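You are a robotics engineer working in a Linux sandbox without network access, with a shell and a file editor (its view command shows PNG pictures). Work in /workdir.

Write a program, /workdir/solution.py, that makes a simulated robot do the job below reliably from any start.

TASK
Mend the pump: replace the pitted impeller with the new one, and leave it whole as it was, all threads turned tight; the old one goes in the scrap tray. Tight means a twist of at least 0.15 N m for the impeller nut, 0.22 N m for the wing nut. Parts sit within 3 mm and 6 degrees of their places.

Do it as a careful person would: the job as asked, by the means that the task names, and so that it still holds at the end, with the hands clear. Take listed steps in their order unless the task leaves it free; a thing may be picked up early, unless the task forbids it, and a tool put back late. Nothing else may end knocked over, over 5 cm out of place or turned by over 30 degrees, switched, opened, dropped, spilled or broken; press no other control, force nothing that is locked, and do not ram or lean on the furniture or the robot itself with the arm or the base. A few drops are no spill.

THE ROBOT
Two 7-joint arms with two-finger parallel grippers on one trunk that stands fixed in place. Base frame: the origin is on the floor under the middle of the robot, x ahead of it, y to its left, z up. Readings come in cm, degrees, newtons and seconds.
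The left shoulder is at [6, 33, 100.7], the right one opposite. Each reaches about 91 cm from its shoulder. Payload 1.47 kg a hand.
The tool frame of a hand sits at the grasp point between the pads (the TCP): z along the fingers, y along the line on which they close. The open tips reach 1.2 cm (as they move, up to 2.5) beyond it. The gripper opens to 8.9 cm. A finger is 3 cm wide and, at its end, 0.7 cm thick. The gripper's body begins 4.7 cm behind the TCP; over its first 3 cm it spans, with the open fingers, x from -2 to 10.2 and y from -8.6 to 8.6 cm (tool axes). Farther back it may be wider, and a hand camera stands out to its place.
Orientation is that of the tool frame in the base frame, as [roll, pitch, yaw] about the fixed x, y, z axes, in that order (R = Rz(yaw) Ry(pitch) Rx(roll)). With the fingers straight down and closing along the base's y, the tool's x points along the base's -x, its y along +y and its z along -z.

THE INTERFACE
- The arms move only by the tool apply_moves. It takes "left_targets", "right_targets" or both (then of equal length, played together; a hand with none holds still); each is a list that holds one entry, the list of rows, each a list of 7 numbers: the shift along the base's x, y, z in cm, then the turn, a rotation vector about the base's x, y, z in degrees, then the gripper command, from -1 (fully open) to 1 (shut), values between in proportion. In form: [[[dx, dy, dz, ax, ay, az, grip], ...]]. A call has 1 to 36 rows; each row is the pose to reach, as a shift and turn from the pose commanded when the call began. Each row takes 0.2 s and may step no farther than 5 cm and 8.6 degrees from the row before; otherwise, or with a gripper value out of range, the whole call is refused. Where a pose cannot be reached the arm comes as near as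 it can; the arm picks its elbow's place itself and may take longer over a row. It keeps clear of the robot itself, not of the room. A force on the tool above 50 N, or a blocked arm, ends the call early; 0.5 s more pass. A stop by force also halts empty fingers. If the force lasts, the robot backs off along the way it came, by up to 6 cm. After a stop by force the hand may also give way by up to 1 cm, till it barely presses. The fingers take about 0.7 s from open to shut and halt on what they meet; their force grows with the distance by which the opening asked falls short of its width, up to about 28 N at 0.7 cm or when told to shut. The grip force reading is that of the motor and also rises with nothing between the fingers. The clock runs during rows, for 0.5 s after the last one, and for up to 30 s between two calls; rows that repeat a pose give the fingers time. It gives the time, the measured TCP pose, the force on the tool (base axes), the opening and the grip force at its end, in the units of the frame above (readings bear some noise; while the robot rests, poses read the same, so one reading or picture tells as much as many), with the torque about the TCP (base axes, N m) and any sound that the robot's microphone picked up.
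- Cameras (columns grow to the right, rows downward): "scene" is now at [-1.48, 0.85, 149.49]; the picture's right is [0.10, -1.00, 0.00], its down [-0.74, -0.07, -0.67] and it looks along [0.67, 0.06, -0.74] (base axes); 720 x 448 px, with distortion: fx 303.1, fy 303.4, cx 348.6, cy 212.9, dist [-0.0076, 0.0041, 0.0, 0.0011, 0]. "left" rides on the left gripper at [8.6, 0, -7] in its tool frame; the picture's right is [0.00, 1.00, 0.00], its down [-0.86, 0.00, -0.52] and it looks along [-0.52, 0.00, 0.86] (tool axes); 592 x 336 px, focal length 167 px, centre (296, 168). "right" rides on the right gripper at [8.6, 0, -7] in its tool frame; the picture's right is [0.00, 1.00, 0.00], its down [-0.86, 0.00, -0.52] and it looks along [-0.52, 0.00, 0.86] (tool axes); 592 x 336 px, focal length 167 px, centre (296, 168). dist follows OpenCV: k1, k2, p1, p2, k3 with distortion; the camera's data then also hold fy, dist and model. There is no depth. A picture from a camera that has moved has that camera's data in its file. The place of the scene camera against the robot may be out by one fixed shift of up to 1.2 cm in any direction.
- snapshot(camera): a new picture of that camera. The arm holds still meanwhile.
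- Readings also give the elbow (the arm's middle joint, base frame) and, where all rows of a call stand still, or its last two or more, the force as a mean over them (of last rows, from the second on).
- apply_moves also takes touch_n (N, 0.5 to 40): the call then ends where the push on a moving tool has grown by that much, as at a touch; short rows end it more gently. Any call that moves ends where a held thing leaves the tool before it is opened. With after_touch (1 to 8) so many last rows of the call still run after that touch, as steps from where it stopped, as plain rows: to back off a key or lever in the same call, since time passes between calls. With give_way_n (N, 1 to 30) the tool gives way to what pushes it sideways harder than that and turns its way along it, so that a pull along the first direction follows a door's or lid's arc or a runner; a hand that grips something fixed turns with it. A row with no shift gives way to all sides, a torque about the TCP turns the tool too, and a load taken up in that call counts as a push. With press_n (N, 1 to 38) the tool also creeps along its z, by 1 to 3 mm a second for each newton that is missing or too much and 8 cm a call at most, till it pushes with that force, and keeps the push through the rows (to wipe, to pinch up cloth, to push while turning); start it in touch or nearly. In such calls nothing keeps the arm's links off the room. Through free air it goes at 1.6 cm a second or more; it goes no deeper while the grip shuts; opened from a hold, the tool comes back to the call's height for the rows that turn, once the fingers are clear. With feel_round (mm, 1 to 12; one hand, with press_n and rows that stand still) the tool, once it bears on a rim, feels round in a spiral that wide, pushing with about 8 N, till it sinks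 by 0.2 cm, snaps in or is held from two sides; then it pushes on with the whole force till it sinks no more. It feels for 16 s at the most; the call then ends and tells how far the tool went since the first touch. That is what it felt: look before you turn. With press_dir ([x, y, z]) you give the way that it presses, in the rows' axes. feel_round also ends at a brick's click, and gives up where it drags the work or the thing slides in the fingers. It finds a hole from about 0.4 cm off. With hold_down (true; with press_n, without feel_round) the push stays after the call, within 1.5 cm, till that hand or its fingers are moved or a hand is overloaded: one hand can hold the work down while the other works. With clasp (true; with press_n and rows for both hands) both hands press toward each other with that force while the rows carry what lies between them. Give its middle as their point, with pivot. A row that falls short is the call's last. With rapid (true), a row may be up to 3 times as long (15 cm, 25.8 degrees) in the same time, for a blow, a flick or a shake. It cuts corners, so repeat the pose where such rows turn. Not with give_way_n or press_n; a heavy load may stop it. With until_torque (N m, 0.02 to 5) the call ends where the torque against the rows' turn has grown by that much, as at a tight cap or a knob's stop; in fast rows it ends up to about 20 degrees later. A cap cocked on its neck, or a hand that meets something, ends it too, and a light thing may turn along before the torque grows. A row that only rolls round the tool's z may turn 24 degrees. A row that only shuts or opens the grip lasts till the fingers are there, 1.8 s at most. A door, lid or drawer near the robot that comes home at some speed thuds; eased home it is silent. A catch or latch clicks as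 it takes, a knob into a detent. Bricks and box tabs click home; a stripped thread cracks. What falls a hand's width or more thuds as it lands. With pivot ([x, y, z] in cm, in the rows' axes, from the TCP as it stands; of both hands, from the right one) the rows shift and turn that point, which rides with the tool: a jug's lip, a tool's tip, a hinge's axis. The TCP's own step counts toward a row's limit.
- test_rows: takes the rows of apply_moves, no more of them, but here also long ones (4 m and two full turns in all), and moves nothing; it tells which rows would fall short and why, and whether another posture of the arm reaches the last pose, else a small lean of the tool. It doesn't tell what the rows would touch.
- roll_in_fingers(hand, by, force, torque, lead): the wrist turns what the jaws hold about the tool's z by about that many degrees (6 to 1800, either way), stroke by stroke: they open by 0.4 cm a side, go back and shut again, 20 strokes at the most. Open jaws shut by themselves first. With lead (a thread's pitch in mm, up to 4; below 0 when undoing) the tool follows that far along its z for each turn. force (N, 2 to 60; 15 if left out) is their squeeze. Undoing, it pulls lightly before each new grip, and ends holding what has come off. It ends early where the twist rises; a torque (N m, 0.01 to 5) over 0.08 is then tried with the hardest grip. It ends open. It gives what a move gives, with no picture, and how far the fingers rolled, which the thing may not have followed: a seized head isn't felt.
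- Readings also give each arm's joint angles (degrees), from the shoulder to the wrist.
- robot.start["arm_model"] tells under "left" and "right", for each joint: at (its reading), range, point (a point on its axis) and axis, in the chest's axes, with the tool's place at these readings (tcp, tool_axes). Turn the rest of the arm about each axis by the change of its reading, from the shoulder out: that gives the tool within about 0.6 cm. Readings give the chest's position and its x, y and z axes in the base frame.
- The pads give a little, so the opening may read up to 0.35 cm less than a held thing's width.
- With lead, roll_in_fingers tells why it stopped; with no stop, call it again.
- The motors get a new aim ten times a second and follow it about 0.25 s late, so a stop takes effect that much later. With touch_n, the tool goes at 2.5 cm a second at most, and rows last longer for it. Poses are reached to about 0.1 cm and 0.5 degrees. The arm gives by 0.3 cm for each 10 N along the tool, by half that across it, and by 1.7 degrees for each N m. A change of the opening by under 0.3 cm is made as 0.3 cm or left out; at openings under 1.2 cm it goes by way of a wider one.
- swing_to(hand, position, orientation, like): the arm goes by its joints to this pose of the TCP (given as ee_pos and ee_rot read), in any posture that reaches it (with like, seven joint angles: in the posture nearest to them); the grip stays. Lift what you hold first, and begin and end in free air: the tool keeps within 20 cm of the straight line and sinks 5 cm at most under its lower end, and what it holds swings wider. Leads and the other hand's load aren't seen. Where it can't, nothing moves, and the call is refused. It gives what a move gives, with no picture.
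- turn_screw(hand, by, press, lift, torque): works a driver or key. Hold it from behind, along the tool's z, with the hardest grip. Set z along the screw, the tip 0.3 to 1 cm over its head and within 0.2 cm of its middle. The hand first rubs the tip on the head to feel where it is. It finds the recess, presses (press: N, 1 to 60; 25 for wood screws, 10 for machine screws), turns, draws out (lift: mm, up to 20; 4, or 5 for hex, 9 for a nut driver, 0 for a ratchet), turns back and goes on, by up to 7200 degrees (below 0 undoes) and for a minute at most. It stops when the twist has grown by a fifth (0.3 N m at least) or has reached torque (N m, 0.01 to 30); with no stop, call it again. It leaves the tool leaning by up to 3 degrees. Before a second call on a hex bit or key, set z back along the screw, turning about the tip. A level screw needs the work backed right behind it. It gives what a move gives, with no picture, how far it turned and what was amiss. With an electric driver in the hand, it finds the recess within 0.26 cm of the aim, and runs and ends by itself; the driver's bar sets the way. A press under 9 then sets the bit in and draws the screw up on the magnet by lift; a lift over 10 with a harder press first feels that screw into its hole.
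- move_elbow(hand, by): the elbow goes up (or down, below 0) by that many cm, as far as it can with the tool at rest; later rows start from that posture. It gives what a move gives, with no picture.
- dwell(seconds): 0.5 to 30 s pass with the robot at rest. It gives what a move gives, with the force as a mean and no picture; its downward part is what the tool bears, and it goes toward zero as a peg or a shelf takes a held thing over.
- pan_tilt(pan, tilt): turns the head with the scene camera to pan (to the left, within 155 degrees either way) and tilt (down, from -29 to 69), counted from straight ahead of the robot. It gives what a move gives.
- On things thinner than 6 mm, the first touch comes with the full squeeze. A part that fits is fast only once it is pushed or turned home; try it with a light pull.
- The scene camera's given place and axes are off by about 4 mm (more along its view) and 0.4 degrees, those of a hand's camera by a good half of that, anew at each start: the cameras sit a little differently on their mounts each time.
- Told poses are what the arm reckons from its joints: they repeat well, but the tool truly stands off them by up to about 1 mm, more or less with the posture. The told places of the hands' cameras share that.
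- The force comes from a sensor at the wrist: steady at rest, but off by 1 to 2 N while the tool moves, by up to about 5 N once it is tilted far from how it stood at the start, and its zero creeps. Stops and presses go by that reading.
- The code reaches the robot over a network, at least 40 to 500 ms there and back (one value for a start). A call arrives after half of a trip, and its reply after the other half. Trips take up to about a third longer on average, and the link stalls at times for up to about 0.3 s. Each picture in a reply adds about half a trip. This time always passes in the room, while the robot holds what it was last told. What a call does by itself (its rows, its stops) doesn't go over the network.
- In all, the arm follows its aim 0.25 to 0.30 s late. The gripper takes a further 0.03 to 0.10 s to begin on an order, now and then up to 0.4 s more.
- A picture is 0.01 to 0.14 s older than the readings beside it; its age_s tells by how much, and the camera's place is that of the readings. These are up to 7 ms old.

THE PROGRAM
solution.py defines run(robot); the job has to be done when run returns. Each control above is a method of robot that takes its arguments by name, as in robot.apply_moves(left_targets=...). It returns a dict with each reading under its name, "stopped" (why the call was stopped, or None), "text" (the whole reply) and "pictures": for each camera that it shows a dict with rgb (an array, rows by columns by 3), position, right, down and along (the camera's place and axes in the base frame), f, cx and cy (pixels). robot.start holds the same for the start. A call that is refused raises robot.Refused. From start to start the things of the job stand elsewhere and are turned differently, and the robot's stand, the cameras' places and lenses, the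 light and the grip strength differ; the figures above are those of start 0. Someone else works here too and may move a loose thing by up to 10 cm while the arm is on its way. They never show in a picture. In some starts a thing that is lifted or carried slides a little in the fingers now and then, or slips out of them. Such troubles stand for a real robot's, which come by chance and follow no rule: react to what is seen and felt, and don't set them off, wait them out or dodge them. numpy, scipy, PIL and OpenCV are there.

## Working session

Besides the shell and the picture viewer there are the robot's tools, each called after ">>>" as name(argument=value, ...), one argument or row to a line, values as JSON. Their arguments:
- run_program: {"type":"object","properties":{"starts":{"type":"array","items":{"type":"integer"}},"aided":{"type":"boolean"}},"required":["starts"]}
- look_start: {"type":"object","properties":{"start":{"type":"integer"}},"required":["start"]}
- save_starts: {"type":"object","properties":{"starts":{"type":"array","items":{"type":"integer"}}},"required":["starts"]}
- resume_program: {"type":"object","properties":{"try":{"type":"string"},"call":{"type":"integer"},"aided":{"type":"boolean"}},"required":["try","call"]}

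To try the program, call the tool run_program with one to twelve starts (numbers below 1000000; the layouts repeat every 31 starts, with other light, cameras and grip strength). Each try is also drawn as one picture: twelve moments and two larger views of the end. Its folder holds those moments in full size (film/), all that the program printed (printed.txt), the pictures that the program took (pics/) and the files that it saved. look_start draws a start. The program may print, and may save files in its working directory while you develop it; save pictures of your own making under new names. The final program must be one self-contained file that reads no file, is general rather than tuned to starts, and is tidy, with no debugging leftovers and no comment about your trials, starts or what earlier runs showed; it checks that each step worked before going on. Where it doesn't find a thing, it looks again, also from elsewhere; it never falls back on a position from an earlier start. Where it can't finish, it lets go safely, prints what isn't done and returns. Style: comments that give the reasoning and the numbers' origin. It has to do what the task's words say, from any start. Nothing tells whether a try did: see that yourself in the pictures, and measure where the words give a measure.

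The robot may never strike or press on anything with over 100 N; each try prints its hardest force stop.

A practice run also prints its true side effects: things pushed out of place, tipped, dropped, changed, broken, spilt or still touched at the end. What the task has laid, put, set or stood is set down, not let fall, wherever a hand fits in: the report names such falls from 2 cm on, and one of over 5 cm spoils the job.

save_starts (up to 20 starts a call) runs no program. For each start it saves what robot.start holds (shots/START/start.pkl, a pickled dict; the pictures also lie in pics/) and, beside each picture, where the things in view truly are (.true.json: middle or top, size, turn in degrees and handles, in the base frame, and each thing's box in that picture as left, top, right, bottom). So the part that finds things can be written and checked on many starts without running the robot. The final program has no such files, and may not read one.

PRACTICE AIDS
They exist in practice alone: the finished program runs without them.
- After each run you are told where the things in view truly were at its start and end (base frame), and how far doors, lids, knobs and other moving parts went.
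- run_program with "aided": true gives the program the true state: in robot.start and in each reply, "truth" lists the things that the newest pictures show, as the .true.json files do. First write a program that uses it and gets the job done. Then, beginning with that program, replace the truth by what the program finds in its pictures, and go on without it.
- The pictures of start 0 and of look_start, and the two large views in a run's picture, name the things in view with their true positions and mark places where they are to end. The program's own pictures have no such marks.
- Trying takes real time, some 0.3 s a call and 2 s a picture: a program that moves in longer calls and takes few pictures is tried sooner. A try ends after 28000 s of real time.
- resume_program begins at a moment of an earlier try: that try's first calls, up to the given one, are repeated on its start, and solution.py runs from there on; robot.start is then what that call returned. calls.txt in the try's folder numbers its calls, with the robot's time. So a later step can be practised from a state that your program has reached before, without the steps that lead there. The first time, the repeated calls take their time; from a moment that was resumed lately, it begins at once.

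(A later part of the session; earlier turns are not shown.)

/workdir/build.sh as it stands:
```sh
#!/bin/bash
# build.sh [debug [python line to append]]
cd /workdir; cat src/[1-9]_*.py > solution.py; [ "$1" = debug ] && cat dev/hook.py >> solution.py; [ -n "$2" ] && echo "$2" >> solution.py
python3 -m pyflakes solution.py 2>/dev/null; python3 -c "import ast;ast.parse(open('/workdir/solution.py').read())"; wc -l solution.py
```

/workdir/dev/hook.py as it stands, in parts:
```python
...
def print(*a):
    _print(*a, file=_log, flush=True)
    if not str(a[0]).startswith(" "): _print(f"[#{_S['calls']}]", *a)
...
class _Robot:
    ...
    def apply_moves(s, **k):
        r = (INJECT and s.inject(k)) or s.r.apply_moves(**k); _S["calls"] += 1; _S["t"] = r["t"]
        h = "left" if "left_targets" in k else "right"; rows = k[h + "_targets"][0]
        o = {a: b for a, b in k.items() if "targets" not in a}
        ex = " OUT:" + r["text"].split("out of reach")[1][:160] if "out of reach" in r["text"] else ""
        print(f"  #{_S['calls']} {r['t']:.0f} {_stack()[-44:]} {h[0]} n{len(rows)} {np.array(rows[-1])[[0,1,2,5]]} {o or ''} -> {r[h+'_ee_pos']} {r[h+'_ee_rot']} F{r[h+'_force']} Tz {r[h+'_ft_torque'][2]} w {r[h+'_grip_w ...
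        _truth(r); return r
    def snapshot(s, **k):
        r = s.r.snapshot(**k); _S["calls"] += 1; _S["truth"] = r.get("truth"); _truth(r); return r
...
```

>>> resume_program(
  try="035_start121",
  call=261,
  aided=true,
)

```text
start 121: the program ran to its end; ended at 682 s after 50 calls; force stops 0; side effects: pump nut is still touched; picture: runs/036_start121/film.png
truly, at the start (base frame, cm): new impeller middle [65.0, -12.6, 75.3], turned 112.0 degrees; pump cover middle [68.0, 0.0, 83.2], turned -90.0 degrees; impeller nut middle [68.0, 0.0, 83.2], turned -90.0 degrees; wing nut middle [68.0, 6.8, 83.4], turned -90.0 degrees; wing nut middle [68.0, -6.8, 83.4], turned -90.0 degrees; scrap tray top [67.2, 25.2, 74.4], turned -77.0 degrees
truly, at the end (base frame, cm): new impeller middle [68.0, 0.0, 81.1], turned 150.0 degrees; pump cover middle [74.5, -36.6, 75.8], turned -90.0 degrees; impeller nut middle [68.0, 0.0, 83.2], turned -128.0 degrees; wing nut middle [56.5, 11.6, 75.1], turned 71.0 degrees; wing nut middle [62.6, -24.5, 75.1], turned 83.0 degrees; pitted impeller middle [67.2, 25.0, 75.7], turned -90.0 degrees; scrap tray top [67.2, 25.2, 74.4], turned -77.0 degrees; scrap tray middle [67.2, 25.2, 75.5], turned -77.0 degrees; leaflet middle [93.5, -11.6, 87.3], turned -70.0 degrees
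as left yaw 84.0 Tz 0.12 Fz 0.1 w 2.17 g 27.6 q7 -49.5   [([68.0, 0.0, 83.2], -125.0, [82.4, 84.0])]
open yaw 83.9 Tz 0.01 Fz 0.1 w 3.36 g 0.0 q7 -49.5  
stroke 0 yaw -85.3 Tz 0.11 Fz 0.1 w 2.2 g 28.1 q7 111.5   [([68.0, 0.0, 83.2], -127.0, [82.4, 84.0])]
open yaw -85.8 Tz -0.01 Fz -0.1 w 3.36 g 0.0 q7 112.0  
stroke 1 yaw -93.6 Tz 0.11 Fz 0.2 w 2.17 g 28.0 q7 119.5   [([68.0, 0.0, 83.2], -129.0, [82.4, 84.0])]
open yaw -93.6 Tz 0.01 Fz -0.1 w 3.36 g 0.1 q7 119.5  
stroke 2 yaw -93.9 Tz 0.19 Fz 0.2 w 2.17 g 27.7 q7 119.5   [([68.0, 0.0, 83.2], -130.0, [82.4, 84.0])]
open yaw -94.0 Tz -0.01 Fz -0.2 w 3.36 g 0.0 q7 119.6  
stroke 3 yaw -94.2 Tz 0.15 Fz 0.0 w 2.17 g 27.8 q7 120.0   [([68.0, 0.0, 83.2], -131.0, [82.4, 84.0])]
open yaw -94.7 Tz 0.0 Fz -0.1 w 3.36 g 0.0 q7 120.5  
stroke 4 yaw -94.0 Tz 0.12 Fz 0.0 w 2.17 g 27.6 q7 119.8   [([68.0, 0.0, 83.2], -132.0, [82.4, 84.0])]
open yaw -94.0 Tz 0.0 Fz -0.2 w 3.36 g 0.1 q7 119.8  
stroke 5 yaw -93.9 Tz 0.11 Fz -0.4 w 2.17 g 27.6 q7 119.9   [([68.0, 0.0, 83.2], -133.0, [82.4, 84.0])]
open yaw -94.1 Tz 0.0 Fz 0.0 w 3.36 g 0.1 q7 120.0   [([68.0, 0.0, 83.2], -133.0, [82.4, 84.0])]
undo 0 yaw -91.5 Tz -0.17 Fz 0.4 w 2.2 g 27.8 q7 117.6   
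undo 1 yaw -88.5 Tz -0.17 Fz 0.0 w 2.2 g 27.8 q7 114.7   [([68.0, 0.0, 83.2], -132.0, [82.4, 84.0])]
undo 2 yaw -85.4 Tz -0.14 Fz 0.3 w 2.2 g 27.9 q7 111.8   
undo 3 yaw -82.5 Tz -0.09 Fz 0.7 w 2.2 g 28.0 q7 109.1   [([68.0, 0.0, 83.2], -131.0, [82.4, 84.0])]
undo 4 yaw -79.5 Tz -0.11 Fz 0.0 w 2.17 g 27.9 q7 106.2   
undo 5 yaw -76.6 Tz -0.15 Fz 0.5 w 2.17 g 28.2 q7 103.5   [([68.0, 0.0, 83.2], -131.0, [82.4, 84.0])]
undo 6 yaw -73.5 Tz -0.19 Fz -0.1 w 2.17 g 28.0 q7 100.6   
undo 7 yaw -70.5 Tz -0.19 Fz 0.6 w 2.17 g 28.0 q7 97.7   [([68.0, 0.0, 83.2], -130.0, [82.4, 84.0])]
undo 8 yaw -67.7 Tz -0.16 Fz 0.0 w 2.2 g 27.9 q7 95.0   
undo 9 yaw -64.7 Tz -0.16 Fz 1.2 w 2.2 g 27.8 q7 92.2   [([68.0, 0.0, 83.2], -130.0, [82.4, 84.0])]
undo 10 yaw -61.6 Tz -0.16 Fz -0.1 w 2.2 g 28.1 q7 89.3   
undo 11 yaw -58.5 Tz -0.15 Fz 0.2 w 2.2 g 27.5 q7 86.3   [([68.0, 0.0, 83.2], -129.0, [82.4, 84.0])]
undo 12 yaw -55.4 Tz -0.1 Fz 0.0 w 2.2 g 27.7 q7 83.4   
undo 13 yaw -52.4 Tz -0.08 Fz 0.0 w 2.17 g 27.5 q7 80.6   [([68.0, 0.0, 83.2], -128.0, [82.4, 84.0])]
```

```bash
cd /workdir; cat > solution.py <<'EOF'
import numpy as np
def run(robot):
    s0 = robot.start
    h = "left" if s0["left_grip_width"] < 2.6 else "right"
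    def nut():
        r = robot.snapshot(camera=h)
        return [(x["name"], x["centre"][1], x["yaw"]) for x in r.get("truth") or [] if "nut" in x["name"] and "centre" in x and x["centre"][2] > 80]
    def go(rows, **k):
        r = robot.apply_moves(**{h + "_targets": [rows]}, **k)
        return r, f"yaw {r[h+'_ee_rot'][2]} Tz {r[h+'_ft_torque'][2]} w {r[h+'_grip_width']} g {r[h+'_gripper_force']} {r['stopped'] or ''}"
    def roll(a, g, step):
        n = max(1, int(np.ceil(abs(a) / step))); return [[0, 0, 0, 0, 0, a * i / n, g] for i in range(1, n + 1)]
    wide = 1 - 2 * 4.0 / 8.87
    r, s = go([[0, 0, 0, 0, 0, 0, 1]]); print(h, "as left", s, nut())
    r, s = go([[0, 0, 0, 0, 0, 0, wide]]); print("open", s, nut())
    r, s = go([[0, 0, 0, 0, 0, 0, 1]]); print("shut", s)
    for k in range(14):
        r, s = go(roll(2, 1, 1)); print("undo", k, s, nut())
EOF
```

```text
(no output)
```

>>> resume_program(
  try="035_start120",
  call=294,
  aided=true,
)

```text
start 120: the program ran to its end; ended at 750 s after 33 calls; force stops 0; side effects: pump nut is still touched; picture: runs/037_start120/film.png
truly, at the start (base frame, cm): new impeller middle [69.0, -20.7, 75.3], turned -75.0 degrees; pump cover middle [68.0, 5.0, 83.2], turned -90.0 degrees; wing nut middle [68.0, 11.8, 83.4], turned -90.0 degrees; wing nut middle [68.0, -1.8, 83.4], turned -90.0 degrees; scrap tray top [67.3, 23.7, 74.4], turned -84.0 degrees; scrap tray middle [67.3, 23.7, 75.5], turned -84.0 degrees
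truly, at the end (base frame, cm): new impeller middle [68.0, 5.0, 81.1], turned -32.0 degrees; pump cover middle [62.6, 44.7, 75.8], turned -90.0 degrees; impeller nut middle [68.0, 5.0, 83.2], turned -53.0 degrees; wing nut middle [55.0, 14.6, 75.1], turned 177.0 degrees; wing nut middle [61.0, -11.0, 75.1], turned 175.0 degrees; pitted impeller middle [67.3, 23.7, 75.7], turned -90.0 degrees; scrap tray top [67.3, 23.7, 74.4], turned -84.0 degrees; scrap tray middle [67.3, 23.7, 75.5], turned -84.0 degrees; leaflet middle [103.1, 7.7, 87.3], turned -94.0 degrees
left as left yaw -144.3 Tz 0.07 w 2.2 g 27.9  [('impeller nut', 5.0, -57.0)]
open yaw -144.3 Tz 0.01 w 3.96 g 0.1  [('impeller nut', 5.0, -57.0)]
shut yaw -144.3 Tz -0.01 w 2.2 g 28.2 
undo 0 yaw -142.5 Tz -0.1 w 2.2 g 28.0  [('impeller nut', 5.0, -57.0)]
undo 1 yaw -140.5 Tz -0.1 w 2.16 g 27.9  [('impeller nut', 5.0, -57.0)]
undo 2 yaw -138.5 Tz -0.11 w 2.16 g 28.0  [('impeller nut', 5.0, -57.0)]
undo 3 yaw -136.7 Tz -0.16 w 2.16 g 28.1  [('impeller nut', 5.0, -56.0)]
undo 4 yaw -134.8 Tz -0.1 w 2.16 g 27.6  [('impeller nut', 5.0, -56.0)]
undo 5 yaw -132.8 Tz -0.18 w 2.16 g 27.8  [('impeller nut', 5.0, -56.0)]
undo 6 yaw -130.6 Tz -0.19 w 2.16 g 28.1  [('impeller nut', 5.0, -55.0)]
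undo 7 yaw -128.8 Tz -0.2 w 2.16 g 28.3  [('impeller nut', 5.0, -55.0)]
undo 8 yaw -126.5 Tz -0.15 w 2.2 g 27.9  [('impeller nut', 5.0, -54.0)]
undo 9 yaw -124.7 Tz -0.12 w 2.2 g 27.9  [('impeller nut', 5.0, -54.0)]
undo 10 yaw -122.6 Tz -0.13 w 2.2 g 28.0  [('impeller nut', 5.0, -54.0)]
undo 11 yaw -120.5 Tz -0.11 w 2.2 g 27.4  [('impeller nut', 5.0, -53.0)]
undo 12 yaw -118.6 Tz -0.07 w 2.2 g 27.6  [('impeller nut', 5.0, -53.0)]
undo 13 yaw -116.4 Tz -0.07 w 2.2 g 28.0  [('impeller nut', 5.0, -53.0)]
```

>>> resume_program(
  try="035_start120",
  call=455,
  aided=true,
)

```text
start 120: the program ran to its end; ended at 1116 s after 33 calls; force stops 0; side effects: pump wing is still touched; picture: runs/038_start120/film.png
truly, at the start (base frame, cm): new impeller middle [69.0, -20.7, 75.3], turned -75.0 degrees; pump cover middle [68.0, 5.0, 83.2], turned -90.0 degrees; wing nut middle [68.0, 11.8, 83.4], turned -90.0 degrees; wing nut middle [68.0, -1.8, 83.4], turned -90.0 degrees; scrap tray top [67.3, 23.7, 74.4], turned -84.0 degrees; scrap tray middle [67.3, 23.7, 75.5], turned -84.0 degrees
truly, at the end (base frame, cm): pump cover middle [67.9, 5.0, 83.2], turned -90.0 degrees; impeller nut middle [68.0, 5.0, 83.2], turned -57.0 degrees; wing nut middle [68.0, 11.8, 83.4], turned 83.0 degrees; wing nut middle [68.0, -1.8, 83.4], turned 127.0 degrees; pitted impeller middle [67.3, 23.7, 75.7], turned -90.0 degrees; scrap tray top [67.3, 23.7, 74.4], turned -84.0 degrees; scrap tray middle [67.3, 23.7, 75.5], turned -84.0 degrees; leaflet middle [103.1, 7.7, 87.3], turned -94.0 degrees
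left as left yaw 61.0 Tz 0.17 w 1.57 g 28.1  [('wing nut', 11.8, 82.0), ('wing nut', -1.8, 127.0)]
open yaw 60.6 Tz -0.01 w 3.96 g 0.0  [('impeller nut', 5.0, -57.0), ('wing nut', 11.8, 82.0), ('wing nut', -1.8, 127.0)]
shut yaw 60.7 Tz 0.07 w 1.6 g 27.8 
undo 0 yaw 62.3 Tz -0.08 w 1.6 g 28.7  [('wing nut', 11.8, 82.0), ('wing nut', -1.8, 127.0)]
undo 1 yaw 64.4 Tz -0.05 w 1.6 g 27.8  [('wing nut', 11.8, 82.0), ('wing nut', -1.8, 127.0)]
undo 2 yaw 66.7 Tz -0.07 w 1.57 g 27.6  [('wing nut', 11.8, 82.0), ('wing nut', -1.8, 127.0)]
undo 3 yaw 68.5 Tz -0.09 w 1.57 g 28.4  [('wing nut', 11.8, 82.0), ('wing nut', -1.8, 127.0)]
undo 4 yaw 70.3 Tz -0.07 w 1.57 g 27.8  [('wing nut', 11.8, 82.0), ('wing nut', -1.8, 127.0)]
undo 5 yaw 72.4 Tz -0.06 w 1.57 g 27.5  [('wing nut', 11.8, 82.0), ('wing nut', -1.8, 127.0)]
undo 6 yaw 74.4 Tz -0.1 w 1.57 g 27.8  [('wing nut', 11.8, 82.0), ('wing nut', -1.8, 127.0)]
undo 7 yaw 76.3 Tz -0.11 w 1.57 g 27.8  [('impeller nut', 5.0, -57.0), ('wing nut', 11.8, 82.0), ('wing nut', -1.8, 127.0)]
undo 8 yaw 78.2 Tz -0.09 w 1.57 g 27.6  [('impeller nut', 5.0, -57.0), ('wing nut', 11.8, 82.0), ('wing nut', -1.8, 127.0)]
undo 9 yaw 80.2 Tz -0.11 w 1.57 g 27.6  [('impeller nut', 5.0, -57.0), ('wing nut', 11.8, 83.0), ('wing nut', -1.8, 127.0)]
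undo 10 yaw 82.2 Tz -0.1 w 1.57 g 28.2  [('impeller nut', 5.0, -57.0), ('wing nut', 11.8, 83.0), ('wing nut', -1.8, 127.0)]
undo 11 yaw 84.3 Tz -0.1 w 1.57 g 28.0  [('impeller nut', 5.0, -57.0), ('wing nut', 11.8, 83.0), ('wing nut', -1.8, 127.0)]
undo 12 yaw 86.2 Tz -0.09 w 1.57 g 27.9  [('impeller nut', 5.0, -57.0), ('wing nut', 11.8, 83.0), ('wing nut', -1.8, 127.0)]
undo 13 yaw 88.3 Tz -0.1 w 1.57 g 27.7  [('impeller nut', 5.0, -57.0), ('wing nut', 11.8, 83.0), ('wing nut', -1.8, 127.0)]
```

```bash
cd /workdir; sed -i 's/for k in range(14):/for k in range(34):/; s/go(roll(2, 1, 1)); print("undo", k, s, nut())/go(roll(3, 1, 1.5)); print("undo", k, s, [n[2] for n in nut() if n[1] > 10])/' solution.py; tail -3 solution.py
```

```text
    r, s = go([[0, 0, 0, 0, 0, 0, 1]]); print("shut", s)
    for k in range(34):
        r, s = go(roll(3, 1, 1.5)); print("undo", k, s, [n[2] for n in nut() if n[1] > 10])
```

>>> resume_program(
  try="035_start120",
  call=455,
  aided=true,
)

```text
start 120: the program ran to its end; ended at 1148 s after 73 calls; force stops 0; side effects: pump wing is still touched; picture: runs/039_start120/film.png
truly, at the start (base frame, cm): new impeller middle [69.0, -20.7, 75.3], turned -75.0 degrees; pump cover middle [68.0, 5.0, 83.2], turned -90.0 degrees; wing nut middle [68.0, 11.8, 83.4], turned -90.0 degrees; wing nut middle [68.0, -1.8, 83.4], turned -90.0 degrees; scrap tray top [67.3, 23.7, 74.4], turned -84.0 degrees; scrap tray middle [67.3, 23.7, 75.5], turned -84.0 degrees
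truly, at the end (base frame, cm): pump cover middle [67.9, 5.0, 83.2], turned -90.0 degrees; impeller nut middle [68.0, 5.0, 83.2], turned -57.0 degrees; wing nut middle [68.0, 11.8, 83.5], turned 142.0 degrees; wing nut middle [68.0, -1.8, 83.4], turned 127.0 degrees; pitted impeller middle [67.3, 23.7, 75.7], turned -90.0 degrees; scrap tray top [67.3, 23.7, 74.4], turned -84.0 degrees; scrap tray middle [67.3, 23.7, 75.5], turned -84.0 degrees; leaflet middle [103.1, 7.7, 87.3], turned -94.0 degrees
left as left yaw 61.0 Tz 0.17 w 1.57 g 28.1  [('wing nut', 11.8, 82.0), ('wing nut', -1.8, 127.0)]
open yaw 60.6 Tz -0.01 w 3.96 g 0.0  [('impeller nut', 5.0, -57.0), ('wing nut', 11.8, 82.0), ('wing nut', -1.8, 127.0)]
shut yaw 60.7 Tz 0.04 w 1.6 g 27.8 
undo 0 yaw 63.3 Tz -0.08 w 1.6 g 27.9  [82.0]
undo 1 yaw 66.5 Tz -0.06 w 1.6 g 28.2  [82.0]
undo 2 yaw 69.2 Tz -0.07 w 1.57 g 28.1  [82.0]
undo 3 yaw 72.4 Tz -0.07 w 1.57 g 28.4  [82.0]
undo 4 yaw 75.4 Tz -0.12 w 1.57 g 27.8  [82.0]
undo 5 yaw 78.4 Tz -0.11 w 1.57 g 27.5  [82.0]
undo 6 yaw 81.2 Tz -0.11 w 1.57 g 27.8  [83.0]
undo 7 yaw 84.4 Tz -0.12 w 1.57 g 27.6  [83.0]
undo 8 yaw 87.6 Tz -0.04 w 1.57 g 27.8  [83.0]
undo 9 yaw 90.3 Tz -0.12 w 1.57 g 27.7  [83.0]
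undo 10 yaw 93.2 Tz -0.12 w 1.57 g 28.0  [83.0]
undo 11 yaw 96.2 Tz -0.16 w 1.57 g 28.2  [83.0]
undo 12 yaw 99.3 Tz -0.16 w 1.57 g 28.0  [83.0]
undo 13 yaw 102.3 Tz -0.14 w 1.57 g 27.5  [84.0]
undo 14 yaw 105.0 Tz -0.28 w 1.57 g 28.1  [85.0]
undo 15 yaw 108.0 Tz -0.19 w 1.57 g 28.1  [88.0]
undo 16 yaw 111.3 Tz -0.21 w 1.57 g 28.1  [91.0]
undo 17 yaw 114.4 Tz -0.13 w 1.57 g 27.8  [94.0]
undo 18 yaw 117.5 Tz -0.11 w 1.57 g 27.7  [97.0]
undo 19 yaw 120.5 Tz -0.1 w 1.57 g 28.6  [100.0]
undo 20 yaw 123.4 Tz -0.06 w 1.57 g 27.7  [103.0]
undo 21 yaw 126.5 Tz -0.06 w 1.57 g 28.1  [106.0]
undo 22 yaw 129.6 Tz -0.04 w 1.57 g 28.0  [110.0]
undo 23 yaw 132.6 Tz -0.05 w 1.57 g 28.0  [112.0]
undo 24 yaw 135.7 Tz -0.04 w 1.57 g 27.7  [116.0]
undo 25 yaw 138.5 Tz -0.04 w 1.57 g 27.8  [118.0]
undo 26 yaw 141.7 Tz -0.04 w 1.57 g 28.1  [122.0]
undo 27 yaw 144.4 Tz -0.04 w 1.57 g 27.7  [124.0]
undo 28 yaw 147.8 Tz -0.05 w 1.57 g 28.2  [128.0]
undo 29 yaw 150.5 Tz -0.05 w 1.57 g 28.4  [131.0]
undo 30 yaw 153.6 Tz -0.04 w 1.57 g 28.0  [134.0]
undo 31 yaw 156.3 Tz -0.04 w 1.57 g 27.5  [136.0]
undo 32 yaw 159.6 Tz -0.05 w 1.57 g 27.6  [140.0]
undo 33 yaw 162.4 Tz -0.05 w 1.57 g 27.7  [142.0]
```

```bash
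cd /workdir; ./build.sh; md5sum solution.py /tmp/solution_final_034.py runs/035_start121/solution.py
```

```text
1555 solution.py
54116ba0729bd7f16b7ee79f07653a6b  solution.py
54116ba0729bd7f16b7ee79f07653a6b  /tmp/solution_final_034.py
54116ba0729bd7f16b7ee79f07653a6b  runs/035_start121/solution.py
```

>>> run_program(
  starts=[124,125,126,127,128,129,130,131,132,133,134,135],
  aided=false,
)

```text
start 124: the program ran to its end; ended at 1414 s after 622 calls; force stops 0; side effects: none; picture: runs/040_start124/film.png
truly, at the start (base frame, cm): new impeller middle [58.0, -19.8, 75.3], turned -58.0 degrees; pump cover middle [68.0, 5.0, 83.2], turned -90.0 degrees; wing nut middle [68.0, 11.8, 83.4], turned -90.0 degrees; wing nut middle [68.0, -1.8, 83.4], turned -90.0 degrees; scrap tray top [64.1, 23.8, 74.4], turned -69.0 degrees; scrap tray middle [64.1, 23.8, 75.5], turned -69.0 degrees
truly, at the end (base frame, cm): pump cover middle [68.1, 5.0, 83.2], turned -90.0 degrees; impeller nut middle [68.0, 5.0, 83.2], turned 162.0 degrees; wing nut middle [68.0, 11.8, 83.4], turned 84.0 degrees; wing nut middle [68.0, -1.8, 83.4], turned 124.0 degrees; pitted impeller middle [64.0, 23.6, 75.7], turned -90.0 degrees; scrap tray top [64.1, 23.8, 74.4], turned -69.0 degrees; scrap tray middle [64.1, 23.8, 75.5], turned -69.0 degrees
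Trouble in the step 'screw on the impeller nut': it slipped out of the fingers.
The pump is mended.

start 125: the program ran to its end; ended at 979 s after 419 calls; force stops 0; side effects: none; picture: runs/040_start125/film.png
truly, at the start (base frame, cm): new impeller middle [72.8, -17.4, 75.3], turned 173.0 degrees; pump cover middle [68.0, 10.0, 83.2], turned -90.0 degrees; impeller nut middle [68.0, 10.0, 83.2], turned -90.0 degrees; wing nut middle [68.0, 16.8, 83.4], turned -90.0 degrees; wing nut middle [68.0, 3.2, 83.4], turned -90.0 degrees; scrap tray top [63.6, 30.2, 74.4], turned -115.0 degrees; scrap tray middle [63.6, 30.2, 75.5], turned -115.0 degrees
truly, at the end (base frame, cm): pump cover middle [68.1, 10.0, 83.2], turned -90.0 degrees; impeller nut middle [68.0, 10.0, 83.2], turned -40.0 degrees; wing nut middle [68.0, 16.8, 83.4], turned 85.0 degrees; wing nut middle [68.0, 3.2, 83.4], turned 69.0 degrees; pitted impeller middle [63.6, 29.9, 75.7], turned -90.0 degrees; scrap tray top [63.6, 30.2, 74.4], turned -115.0 degrees; scrap tray middle [63.6, 30.2, 75.5], turned -115.0 degrees
The pump is mended.

start 126: the program ran to its end; ended at 1053 s after 453 calls; force stops 0; side effects: none; picture: runs/040_start126/film.png
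truly, at the start (base frame, cm): new impeller middle [67.2, -23.6, 75.3], turned 14.0 degrees; pump cover middle [68.0, 0.0, 83.2], turned -90.0 degrees; wing nut middle [68.0, 6.8, 83.4], turned -90.0 degrees; wing nut middle [68.0, -6.8, 83.4], turned -90.0 degrees; scrap tray top [61.7, 19.3, 74.4], turned -55.0 degrees; scrap tray middle [61.7, 19.3, 75.5], turned -55.0 degrees
truly, at the end (base frame, cm): pump cover middle [68.0, 0.0, 83.2], turned -90.0 degrees; wing nut middle [68.0, 6.8, 83.4], turned 76.0 degrees; wing nut middle [68.0, -6.8, 83.4], turned 123.0 degrees; pitted impeller middle [61.6, 18.9, 75.7], turned -80.0 degrees; scrap tray top [61.7, 19.3, 74.4], turned -55.0 degrees; scrap tray middle [61.7, 19.3, 75.5], turned -55.0 degrees
Trouble in the step 'take off the cover': it slipped out of the fingers.
Trouble in the step 'fit the new impeller': it slipped out of the fingers.
The pump is mended.

start 127: the program ran to its end; ended at 987 s after 446 calls; force stops 0; side effects: none; picture: runs/040_start127/film.png
truly, at the start (base frame, cm): new impeller middle [70.8, -10.7, 75.3], turned 76.0 degrees; pump cover middle [68.0, 5.0, 83.2], turned -90.0 degrees; impeller nut middle [68.0, 5.0, 83.2], turned -90.0 degrees; wing nut middle [68.0, 11.8, 83.4], turned -90.0 degrees; wing nut middle [68.0, -1.8, 83.4], turned -90.0 degrees; scrap tray top [68.9, 28.4, 74.4], turned -79.0 degrees
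truly, at the end (base frame, cm): pump cover middle [68.0, 5.0, 83.2], turned -90.0 degrees; impeller nut middle [68.0, 5.0, 83.2], turned -64.0 degrees; wing nut middle [68.0, 11.8, 83.4], turned 86.0 degrees; wing nut middle [68.0, -1.8, 83.4], turned -56.0 degrees; pitted impeller middle [69.0, 28.4, 75.7], turned -90.0 degrees; scrap tray top [68.9, 28.4, 74.4], turned -79.0 degrees; scrap tray middle [68.9, 28.4, 75.5], turned -79.0 degrees
The pump is mended.

start 128: the program ran to its end; ended at 1014 s after 431 calls; force stops 0; side effects: none; picture: runs/040_start128/film.png
truly, at the start (base frame, cm): new impeller middle [58.2, -27.9, 75.3], turned -1.0 degrees; pump cover middle [68.0, 0.0, 83.2], turned -90.0 degrees; wing nut middle [68.0, 6.8, 83.4], turned -90.0 degrees; wing nut middle [68.0, -6.8, 83.4], turned -90.0 degrees; scrap tray top [67.8, 21.9, 74.4], turned -73.0 degrees
truly, at the end (base frame, cm): pump cover middle [68.1, 0.0, 83.2], turned -90.0 degrees; impeller nut middle [68.0, 0.0, 83.2], turned -59.0 degrees; wing nut middle [68.0, 6.8, 83.4], turned 80.0 degrees; wing nut middle [68.0, -6.8, 83.4], turned 57.0 degrees; pitted impeller middle [67.7, 22.0, 75.7], turned -90.0 degrees; scrap tray top [67.8, 21.9, 74.4], turned -73.0 degrees; scrap tray middle [67.8, 21.9, 75.5], turned -73.0 degrees
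The pump is mended.

start 129: the program ran to its end; ended at 1414 s after 610 calls; force stops 0; side effects: none; picture: runs/040_start129/film.png
truly, at the start (base frame, cm): new impeller middle [63.4, -24.2, 75.3], turned 162.0 degrees; pump cover middle [68.0, -10.0, 83.2], turned -90.0 degrees; impeller nut middle [68.0, -10.0, 83.2], turned -90.0 degrees; wing nut middle [68.0, -3.2, 83.4], turned -90.0 degrees; wing nut middle [68.0, -16.8, 83.4], turned -90.0 degrees; scrap tray top [64.2, 5.0, 74.4], turned 12.0 degrees; scrap tray middle [64.2, 5.0, 75.5], turned 12.0 degrees
truly, at the end (base frame, cm): new impeller middle [68.0, -10.0, 81.1], turned -148.0 degrees; pump cover middle [67.9, -10.0, 83.2], turned -90.0 degrees; impeller nut middle [68.0, -10.0, 83.2], turned 68.0 degrees; wing nut middle [68.0, -3.2, 83.4], turned 128.0 degrees; wing nut middle [68.0, -16.8, 83.4], turned 113.0 degrees; pitted impeller middle [64.3, 5.2, 75.7], turned 35.0 degrees; scrap tray top [64.2, 5.0, 74.4], turned 12.0 degrees
Trouble in the step 'screw on the impeller nut': it slipped out of the fingers.
Trouble in the step 'screw on the impeller nut': it slipped out of the fingers.
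Trouble in the step 'screw on the first wing nut': it slipped out of the fingers.
The pump is mended.

start 130: the program ran to its end; ended at 1005 s after 431 calls; force stops 0; side effects: none; picture: runs/040_start130/film.png
truly, at the start (base frame, cm): new impeller middle [58.5, -17.2, 75.3], turned 35.0 degrees; pump cover middle [68.0, 0.0, 83.2], turned -90.0 degrees; wing nut middle [68.0, 6.8, 83.4], turned -90.0 degrees; wing nut middle [68.0, -6.8, 83.4], turned -90.0 degrees; scrap tray top [65.4, 16.8, 74.4], turned -24.0 degrees
truly, at the end (base frame, cm): pump cover middle [68.1, 0.0, 83.2], turned -90.0 degrees; impeller nut middle [68.0, 0.0, 83.2], turned -81.0 degrees; wing nut middle [68.0, 6.8, 83.4], turned 79.0 degrees; wing nut middle [68.0, -6.8, 83.4], turned 119.0 degrees; pitted impeller middle [65.3, 16.6, 75.7], turned -60.0 degrees; scrap tray top [65.4, 16.8, 74.4], turned -24.0 degrees; scrap tray middle [65.4, 16.8, 75.5], turned -24.0 degrees
The pump is mended.

start 131: the program ran to its end; ended at 970 s after 428 calls; force stops 0; side effects: none; picture: runs/040_start131/film.png
truly, at the start (base frame, cm): new impeller middle [60.4, -11.8, 75.3], turned -15.0 degrees; pump cover middle [68.0, 0.0, 83.2], turned -90.0 degrees; wing nut middle [68.0, 6.8, 83.4], turned -90.0 degrees; wing nut middle [68.0, -6.8, 83.4], turned -90.0 degrees; scrap tray top [60.3, 15.1, 74.4], turned 17.0 degrees; scrap tray middle [60.3, 15.1, 75.5], turned 17.0 degrees
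truly, at the end (base frame, cm): pump cover middle [67.9, 0.0, 83.2], turned -90.0 degrees; impeller nut middle [68.0, 0.0, 83.2], turned -75.0 degrees; wing nut middle [68.0, 6.8, 83.4], turned 81.0 degrees; wing nut middle [68.0, -6.8, 83.4], turned 126.0 degrees; pitted impeller middle [60.2, 15.2, 75.7], turned -45.0 degrees; scrap tray top [60.3, 15.1, 74.4], turned 17.0 degrees; scrap tray middle [60.3, 15.1, 75.5], turned 17.0 degrees
The pump is mended.

start 132: the program ran to its end; ended at 952 s after 421 calls; force stops 0; side effects: none; picture: runs/040_start132/film.png
truly, at the start (base frame, cm): new impeller middle [78.1, 0.7, 75.3], turned -103.0 degrees; pump cover middle [68.0, 10.0, 83.2], turned -90.0 degrees; wing nut middle [68.0, 16.8, 83.4], turned -90.0 degrees; wing nut middle [68.0, 3.2, 83.4], turned -90.0 degrees; scrap tray top [69.9, 28.2, 74.4], turned -114.0 degrees
truly, at the end (base frame, cm): pump cover middle [68.1, 10.1, 83.2], turned -90.0 degrees; impeller nut middle [68.0, 10.0, 83.2], turned -40.0 degrees; wing nut middle [68.0, 16.8, 83.4], turned 88.0 degrees; wing nut middle [68.0, 3.2, 83.4], turned 74.0 degrees; pitted impeller middle [69.7, 28.0, 75.7], turned -105.0 degrees; scrap tray top [69.9, 28.2, 74.4], turned -114.0 degrees; scrap tray middle [69.9, 28.2, 75.5], turned -114.0 degrees
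The pump is mended.

start 133: the program ran to its end; ended at 1000 s after 453 calls; force stops 0; side effects: none; picture: runs/040_start133/film.png
truly, at the start (base frame, cm): new impeller middle [57.4, -2.0, 75.3], turned -79.0 degrees; pump cover middle [68.0, 0.0, 83.2], turned -90.0 degrees; wing nut middle [68.0, 6.8, 83.4], turned -90.0 degrees; wing nut middle [68.0, -6.8, 83.4], turned -90.0 degrees; scrap tray top [71.5, 26.8, 74.4], turned -124.0 degrees
truly, at the end (base frame, cm): pump cover middle [67.9, 0.0, 83.2], turned -90.0 degrees; impeller nut middle [68.0, 0.0, 83.2], turned -72.0 degrees; wing nut middle [68.0, 6.8, 83.4], turned 79.0 degrees; wing nut middle [68.0, -6.8, 83.4], turned 121.0 degrees; pitted impeller middle [71.5, 26.9, 75.7], turned -90.0 degrees; scrap tray top [71.5, 26.8, 74.4], turned -124.0 degrees; scrap tray middle [71.5, 26.8, 75.5], turned -124.0 degrees
The pump is mended.

start 134: the program ran to its end; ended at 986 s after 425 calls; force stops 0; side effects: none; picture: runs/040_start134/film.png
truly, at the start (base frame, cm): new impeller middle [68.6, -24.9, 75.3], turned -157.0 degrees; pump cover middle [68.0, 10.0, 83.2], turned -90.0 degrees; impeller nut middle [68.0, 10.0, 83.2], turned -90.0 degrees; wing nut middle [68.0, 16.8, 83.4], turned -90.0 degrees; wing nut middle [68.0, 3.2, 83.4], turned -90.0 degrees; scrap tray top [62.7, 24.8, 74.4], turned -12.0 degrees; scrap tray middle [62.7, 24.8, 75.5], turned -12.0 degrees
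truly, at the end (base frame, cm): pump cover middle [68.0, 10.1, 83.2], turned -90.0 degrees; impeller nut middle [68.0, 10.0, 83.2], turned -53.0 degrees; wing nut middle [68.0, 16.8, 83.4], turned 86.0 degrees; wing nut middle [68.0, 3.2, 83.4], turned 72.0 degrees; pitted impeller middle [62.6, 24.9, 75.7], turned 75.0 degrees; scrap tray top [62.7, 24.8, 74.4], turned -12.0 degrees; scrap tray middle [62.7, 24.8, 75.5], turned -12.0 degrees
The pump is mended.

start 135: the program ran to its end; ended at 1007 s after 421 calls; force stops 0; side effects: none; picture: runs/040_start135/film.png
truly, at the start (base frame, cm): new impeller middle [56.0, -6.5, 75.3], turned -6.0 degrees; pump cover middle [68.0, 0.0, 83.2], turned -90.0 degrees; impeller nut middle [68.0, 0.0, 83.2], turned -90.0 degrees; wing nut middle [68.0, 6.8, 83.4], turned -90.0 degrees; wing nut middle [68.0, -6.8, 83.4], turned -90.0 degrees; scrap tray top [68.0, 20.0, 74.4], turned -143.0 degrees
truly, at the end (base frame, cm): pump cover middle [68.0, 0.1, 83.2], turned -90.0 degrees; impeller nut middle [68.0, 0.0, 83.2], turned -76.0 degrees; wing nut middle [68.0, 6.8, 83.4], turned 76.0 degrees; wing nut middle [68.0, -6.8, 83.4], turned 121.0 degrees; pitted impeller middle [67.9, 20.0, 75.7], turned -92.0 degrees; scrap tray top [68.0, 20.0, 74.4], turned -143.0 degrees; scrap tray middle [68.0, 20.0, 75.5], turned -143.0 degrees
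The pump is mended.
```

```bash
cd /workdir; for s in 124 129; do echo == $s; ls runs/040_start$s/pics | grep png | tr '\n' ' '; echo; awk '{d=$2-p; p=$2; printf "%s:%s:%.1f ", $1, substr($4,1,1), d}' runs/040_start$s/calls.txt | tr ' ' '\n' | awk -F: '$1>230' | tr '\n' ' ' | fold -w 220; echo; done
```

```text
== 124
000_left.png 000_right.png 000_scene.png 004_scene.png 008_left.png 011_left.png 013_left.png 016_left.png 018_left.png 029_right.png 032_right.png 034_right.png 037_right.png 040_right.png 084_scene.png 091_right.png 099_left.png 137_scene.png 145_left.png 149_left.png 156_scene.png 162_left.png 166_left.png 168_left.png 171_left.png 195_scene.png 202_left.png 207_left.png 214_left.png 220_left.png 228_right.png 230_right.png 233_right.png 237_scene.png 243_right.png 249_left.png 251_left.png 254_left.png 260_left.png 265_left.png 269_left.png 271_left.png 274_left.png 284_left.png 286_left.png 288_left.png 291_left.png 296_right.png 300_right.png 305_right.png 309_right.png 320_scene.png 332_right.png 335_right.png 337_right.png 339_right.png 343_right.png 347_right.png 352_right.png 356_right.png 365_scene.png 377_right.png 379_right.png 381_right.png 384_right.png 388_right.png 392_right.png 396_right.png 400_right.png 410_scene.png 422_right.png 424_right.png 426_right.png 428_right.png 433_right.png 437_right.png 441_right.png 445_right.png 452_left.png 454_left.png 457_left.png 464_left.png 526_left.png 531_left.png 533_left.png 536_left.png 541_left.png 546_left.png 553_right.png 555_right.png 558_right.png 564_right.png 610_right.png 617_left.png 619_left.png 622_left.png 629_left.png 674_left.png 
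231:s:0.1 232:a:1.5 233:s:0.1 234:a:0.9 235:a:2.6 236:s:0.1 237:a:0.9 238:a:1.5 239:a:1.7 240:a:4.0 241:a:1.2 242:a:1.0 243:a:1.3 244:a:5.4 245:s:0.1 246:a:4.2 247:s:0.1 248:a:4.3 249:s:0.1 250:a:4.2 251:s:0.1 252:a:12.1
 253:a:4.5 254:a:3.6 255:a:1.2 256:s:0.1 257:a:1.3 258:a:4.2 259:a:1.2 260:s:0.1 261:a:1.3 262:a:4.2 263:a:1.3 264:s:0.0 265:a:1.3 266:a:4.2 267:a:1.3 268:s:0.0 269:a:4.5 270:a:5.9 271:a:5.8 272:a:1.0 273:a:7.9 274:a:3.8
 275:a:1.2 276:a:2.5 277:a:1.4 278:s:0.0 279:a:6.1 280:s:1.2 281:a:3.4 282:a:1.5 283:a:4.8 284:a:1.1 285:a:1.0 286:a:1.2 287:a:1.4 288:a:3.5 289:a:5.8 290:s:0.1 291:a:4.2 292:s:0.1 293:a:4.3 294:s:0.1 295:a:4.3 296:s:0.0
 297:a:12.2 298:a:0.8 299:a:1.4 300:s:0.0 301:a:1.3 302:a:4.2 303:a:1.3 304:s:0.0 305:a:1.3 306:a:4.3 307:a:1.2 308:s:0.0 309:a:1.3 310:a:4.2 311:a:1.3 312:s:0.0 313:a:4.2 314:a:6.0 315:a:1.0 316:a:7.8 317:a:3.5 318:a:1.
2 319:a:2.4 320:a:1.4 321:s:0.1 322:a:1.7 323:s:0.9 324:a:3.4 325:a:1.5 326:a:4.9 327:a:1.0 328:a:1.0 329:a:1.3 330:a:1.4 331:a:3.4 332:a:5.9 333:s:0.1 334:a:4.2 335:s:0.1 336:a:4.3 337:s:0.1 338:a:4.2 339:s:0.1 340:a:11
.9 341:a:0.8 342:a:1.3 343:s:0.0 344:a:1.4 345:a:4.3 346:a:1.2 347:s:0.1 348:a:1.2 349:a:4.3 350:a:1.2 351:s:0.1 352:a:1.3 353:a:4.2 354:a:1.2 355:s:0.1 356:a:4.4 357:a:6.1 358:a:1.3 359:a:7.9 360:a:3.2 361:a:1.0 362:a:2
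.5 363:a:1.4 364:s:0.0 365:a:1.5 366:s:0.9 367:a:3.3 368:a:1.4 369:a:5.0 370:a:1.1 371:a:1.0 372:a:1.2 373:a:1.4 374:a:3.3 375:a:5.8 376:s:0.1 377:a:4.3 378:s:0.0 379:a:4.3 380:s:0.1 381:a:4.2 382:s:0.1 383:a:11.4 384:a:
0.9 385:a:1.3 386:s:0.0 387:a:1.3 388:a:4.2 389:a:1.3 390:s:0.1 391:a:1.3 392:a:4.2 393:a:1.3 394:s:0.0 395:a:1.3 396:a:4.2 397:a:1.4 398:s:0.0 399:a:4.7 400:a:3.4 401:a:0.8 402:s:2.2 403:a:1.0 404:a:1.3 405:s:0.0 406:a:
1.6 407:s:0.0 408:a:1.0 409:a:2.6 410:s:0.0 411:a:1.0 412:a:1.0 413:a:1.8 414:a:5.0 415:a:5.0 416:s:0.1 417:a:1.1 418:a:2.2 419:a:2.8 420:a:0.9 421:a:0.8 422:a:4.2 423:a:2.8 424:a:4.3 425:a:2.8 426:a:4.2 427:a:2.8 428:a:
4.5 429:a:5.4 430:a:4.2 431:a:5.5 432:a:4.4 433:a:5.4 434:a:4.3 435:a:4.9 436:a:1.0 437:a:3.4 438:a:1.0 439:a:1.1 440:a:1.0 441:a:1.0 442:a:1.0 443:a:1.1 444:a:1.0 445:a:1.0 446:a:1.0 447:a:1.0 448:a:1.1 449:a:1.0 450:a:
1.0 451:a:1.0 452:a:1.1 453:a:1.0 454:a:1.0 455:a:1.0 456:a:1.1 457:a:1.1 458:a:1.0 459:a:1.1 460:a:1.1 461:a:1.0 462:a:3.0 463:a:5.6 464:a:4.4 465:a:5.4 466:a:4.2 467:a:5.5 468:a:4.2 469:a:5.4 470:a:4.3 471:a:5.4 472:a:
4.2 473:a:5.5 474:a:1.0 475:a:1.0 476:s:0.1 477:a:1.0 478:a:6.2 479:a:1.0 480:s:0.1 481:a:1.4 482:s:0.1 483:a:1.0 484:a:2.6 485:s:0.1 486:a:1.0 487:a:1.6 488:a:1.6 489:a:4.1 490:s:0.0 491:a:1.1 492:a:3.5 493:a:1.4 494:a:
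1.1 495:s:0.0 496:a:1.5 497:a:4.2 498:a:0.8 499:s:2.6 500:a:1.0 501:a:1.0 502:s:0.1 503:a:1.7 504:s:0.1 505:a:1.1 506:a:2.7 507:s:0.0 508:a:1.2 509:a:1.3 510:a:1.6 511:a:4.4 512:a:4.4 513:s:0.1 514:a:1.2 515:a:2.0 516:a:
2.9 517:a:0.8 518:a:0.8 519:a:4.2 520:a:3.4 521:a:4.2 522:a:3.2 523:a:4.0 524:a:2.2 525:a:4.1 526:a:2.2 527:a:4.0 528:a:2.2 529:a:4.5 530:a:2.2 531:a:4.0 532:a:2.2 533:a:4.1 534:a:6.6 535:a:4.0 536:a:4.3 537:a:4.0 538:a:
4.2 539:a:4.7 540:a:3.8 541:a:1.8 542:a:3.7 543:a:1.0 544:a:1.0 545:a:1.1 546:a:1.0 547:a:1.0 548:a:1.0 549:a:1.1 550:a:1.0 551:a:1.0 552:a:1.1 553:a:1.0 554:a:1.1 555:a:1.2 556:a:1.0 557:s:0.1 558:a:1.6 559:a:4.4 560:a:
0.8 561:s:4.5 562:a:1.0 563:a:1.0 564:s:0.1 565:a:1.7 566:s:0.1 567:a:1.1 568:a:2.6 569:s:0.1 570:a:1.1 571:a:1.3 572:a:1.6 573:a:6.0 574:a:6.1 575:s:0.0 576:a:1.2 577:a:2.4 578:a:2.8 579:a:0.8 580:a:0.8 581:a:4.1 582:a:
2.2 583:a:3.8 584:a:3.1 585:a:4.0 586:a:3.0 587:a:4.0 588:a:2.9 589:a:4.0 590:a:2.2 591:a:3.9 592:a:3.4 593:a:4.0 594:a:2.3 595:a:3.8 596:a:5.9 597:a:4.0 598:a:5.8 599:a:4.2 600:a:4.2 601:a:4.0 602:a:3.3 603:a:1.1 604:a:
4.1 605:a:1.1 606:a:1.0 607:a:1.0 608:a:1.1 609:a:1.0 610:a:1.0 611:a:1.1 612:a:1.0 613:a:1.0 614:a:1.3 615:a:1.0 616:a:1.0 617:a:1.0 618:a:1.1 619:s:0.0 620:a:1.6 621:a:0.8 622:a:3.9 
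== 129
000_left.png 000_right.png 000_scene.png 004_scene.png 008_right.png 011_right.png 013_right.png 016_right.png 018_right.png 027_right.png 071_scene.png 078_right.png 083_right.png 122_scene.png 129_right.png 134_right.png 141_scene.png 147_right.png 151_right.png 153_right.png 156_right.png 180_scene.png 188_right.png 192_right.png 199_right.png 206_right.png 209_right.png 211_right.png 215_right.png 220_right.png 228_right.png 233_right.png 235_right.png 238_right.png 246_right.png 248_right.png 251_right.png 253_right.png 255_right.png 257_right.png 259_right.png 262_right.png 264_right.png 266_scene.png 270_right.png 272_right.png 274_right.png 276_right.png 281_right.png 285_right.png 289_right.png 293_right.png 303_scene.png 309_right.png 311_right.png 313_right.png 315_right.png 320_right.png 324_right.png 328_right.png 332_right.png 342_scene.png 351_right.png 353_right.png 355_right.png 357_right.png 362_right.png 366_right.png 370_right.png 374_right.png 385_scene.png 397_right.png 399_right.png 401_right.png 404_right.png 408_right.png 412_right.png 416_right.png 420_right.png 426_right.png 428_right.png 431_right.png 437_right.png 500_right.png 504_right.png 506_right.png 509_right.png 514_right.png 523_right.png 527_right.png 529_right.png 532_right.png 541_right.png 543_right.png 546_right.png 548_right.png 551_right.png 553_right.png 556_right.png 561_right.png 605_right.png 608_right.png 610_right.png 613_right.png 618_right.png 664_right.png 
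231:a:4.3 232:s:0.1 233:a:4.3 234:s:0.1 235:a:4.3 236:s:0.1 237:a:12.1 238:a:0.8 239:a:1.3 240:s:0.1 241:a:1.3 242:a:4.2 243:a:1.4 244:s:0.1 245:a:1.3 246:a:4.2 247:a:1.3 248:s:0.0 249:a:1.4 250:a:4.2 251:a:1.3 252:s:0.0
 253:a:4.5 254:a:3.6 255:a:1.5 256:a:7.8 257:a:3.8 258:a:1.3 259:a:2.5 260:a:1.4 261:s:0.1 262:a:3.0 263:a:1.2 264:a:1.3 265:a:1.2 266:a:5.9 267:s:0.1 268:a:4.3 269:s:0.1 270:a:4.3 271:s:0.0 272:a:4.3 273:s:0.1 274:a:13.
2 275:a:0.9 276:a:1.2 277:s:0.1 278:a:1.3 279:a:4.2 280:a:1.3 281:s:0.1 282:a:1.3 283:a:4.2 284:a:1.4 285:s:0.1 286:a:1.3 287:a:4.3 288:a:1.2 289:s:0.1 290:a:4.6 291:a:1.3 292:a:0.8 293:a:7.9 294:a:3.8 295:a:1.2 296:a:2.
5 297:a:1.4 298:s:0.1 299:a:1.1 300:a:1.4 301:a:4.9 302:a:1.1 303:a:1.0 304:a:1.3 305:a:1.2 306:a:1.2 307:s:0.1 308:a:4.3 309:s:0.1 310:a:4.3 311:s:0.1 312:a:4.3 313:s:0.1 314:a:15.0 315:a:0.9 316:a:1.2 317:s:0.1 318:a:1
.3 319:a:4.3 320:a:1.2 321:s:0.2 322:a:1.3 323:a:4.3 324:a:1.3 325:s:0.0 326:a:1.4 327:a:4.2 328:a:1.2 329:s:0.1 330:a:4.5 331:a:6.2 332:a:6.3 333:a:1.0 334:a:7.9 335:a:3.4 336:a:1.3 337:a:2.4 338:a:1.5 339:s:0.1 340:a:6
.4 341:s:1.4 342:a:3.5 343:a:1.4 344:a:5.0 345:a:1.1 346:a:1.0 347:a:1.5 348:a:1.4 349:a:3.5 350:a:5.8 351:s:0.1 352:a:4.3 353:s:0.1 354:a:4.3 355:s:0.1 356:a:4.3 357:s:0.1 358:a:11.8 359:a:0.8 360:a:1.3 361:s:0.1 362:a:
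1.3 363:a:4.2 364:a:1.3 365:s:0.0 366:a:1.4 367:a:4.2 368:a:1.2 369:s:0.3 370:a:1.3 371:a:4.3 372:a:1.2 373:s:0.1 374:a:4.5 375:a:5.4 376:a:5.5 377:a:1.0 378:s:0.1 379:a:1.6 380:s:0.0 381:a:1.0 382:a:2.6 383:s:0.1 384:a:
1.0 385:a:1.0 386:a:1.7 387:a:5.2 388:a:5.3 389:s:0.0 390:a:1.0 391:a:2.6 392:a:2.9 393:a:0.8 394:a:0.9 395:a:4.2 396:a:2.9 397:a:4.2 398:a:2.9 399:a:4.2 400:a:2.9 401:a:4.2 402:a:5.5 403:a:4.2 404:a:5.5 405:a:4.2 406:a:
5.5 407:a:4.4 408:a:4.9 409:a:1.0 410:a:3.5 411:a:1.0 412:a:1.1 413:a:1.0 414:a:1.1 415:a:1.0 416:a:1.1 417:a:1.0 418:a:1.1 419:a:1.0 420:a:1.1 421:a:1.0 422:a:1.0 423:a:1.1 424:a:1.0 425:a:1.1 426:a:1.0 427:a:1.1 428:a:
1.0 429:a:1.1 430:a:1.0 431:a:1.1 432:a:1.0 433:a:1.1 434:a:1.9 435:a:3.2 436:a:6.3 437:a:4.2 438:a:5.5 439:a:4.4 440:a:5.5 441:a:4.2 442:a:5.5 443:a:4.2 444:a:5.5 445:a:4.2 446:a:6.3 447:a:1.9 448:a:1.0 449:s:0.1 450:a:
1.2 451:a:4.7 452:a:1.0 453:s:0.1 454:a:2.2 455:s:0.1 456:a:1.0 457:a:2.7 458:s:0.1 459:a:1.0 460:a:1.6 461:a:1.7 462:a:3.2 463:s:0.1 464:a:1.0 465:a:2.0 466:a:18.3 467:a:0.8 468:a:0.9 469:a:1.9 470:a:1.0 471:s:0.1 472:a
:1.5 473:a:4.4 474:a:1.1 475:s:0.0 476:a:1.8 477:s:0.1 478:a:1.1 479:a:2.7 480:s:0.2 481:a:1.1 482:a:1.3 483:a:1.8 484:a:1.6 485:a:1.2 486:a:1.3 487:a:1.2 488:a:2.8 489:s:0.1 490:a:4.3 491:s:0.1 492:a:4.3 493:s:0.1 494:a
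:4.3 495:s:0.1 496:a:5.3 497:a:1.3 498:s:0.1 499:a:1.7 500:s:0.1 501:a:1.2 502:a:2.6 503:s:0.1 504:a:1.2 505:a:1.3 506:a:1.6 507:a:2.6 508:s:0.1 509:a:1.1 510:a:2.2 511:a:3.0 512:a:0.8 513:a:0.9 514:a:4.0 515:a:2.7 516:a
:3.8 517:a:2.7 518:a:4.0 519:a:2.3 520:a:4.2 521:a:3.5 522:a:4.0 523:a:2.7 524:a:4.8 525:a:3.1 526:a:4.9 527:a:3.8 528:a:4.3 529:a:5.4 530:a:4.1 531:a:4.2 532:a:4.1 533:a:4.2 534:a:4.1 535:a:3.6 536:a:1.2 537:a:3.6 538:a
:1.1 539:a:1.0 540:a:1.1 541:a:1.0 542:a:1.1 543:a:1.0 544:a:1.1 545:a:1.0 546:a:1.1 547:a:1.1 548:a:1.3 549:a:1.0 550:s:0.1 551:a:1.5 552:a:3.8 553:s:0.1 554:a:1.8 555:s:0.0 556:a:1.2 557:a:2.6 558:s:0.1 559:a:1.2 560:a
:1.2 561:a:1.7 562:a:1.8 563:s:0.1 564:a:2.0 565:a:2.4 566:a:2.9 567:a:0.9 568:a:0.8 569:a:3.9 570:a:2.2 571:a:3.9 572:a:2.6 573:a:4.4 574:a:3.5 575:a:3.8 576:a:2.3 577:a:4.0 578:a:2.3 579:a:4.2 580:a:3.7 581:a:4.4 582:a
:2.7 583:a:4.0 584:a:6.7 585:a:4.0 586:a:4.3 587:a:4.0 588:a:6.7 589:a:4.0 590:a:5.0 591:a:1.2 592:a:3.7 593:a:1.0 594:a:1.1 595:a:1.0 596:a:1.1 597:a:1.0 598:a:1.1 599:a:1.0 600:a:1.1 601:a:1.0 602:a:1.1 603:a:1.0 604:a
:1.1 605:a:1.2 606:a:1.2 607:s:0.1 608:a:1.5 609:a:0.9 610:a:4.2 
```

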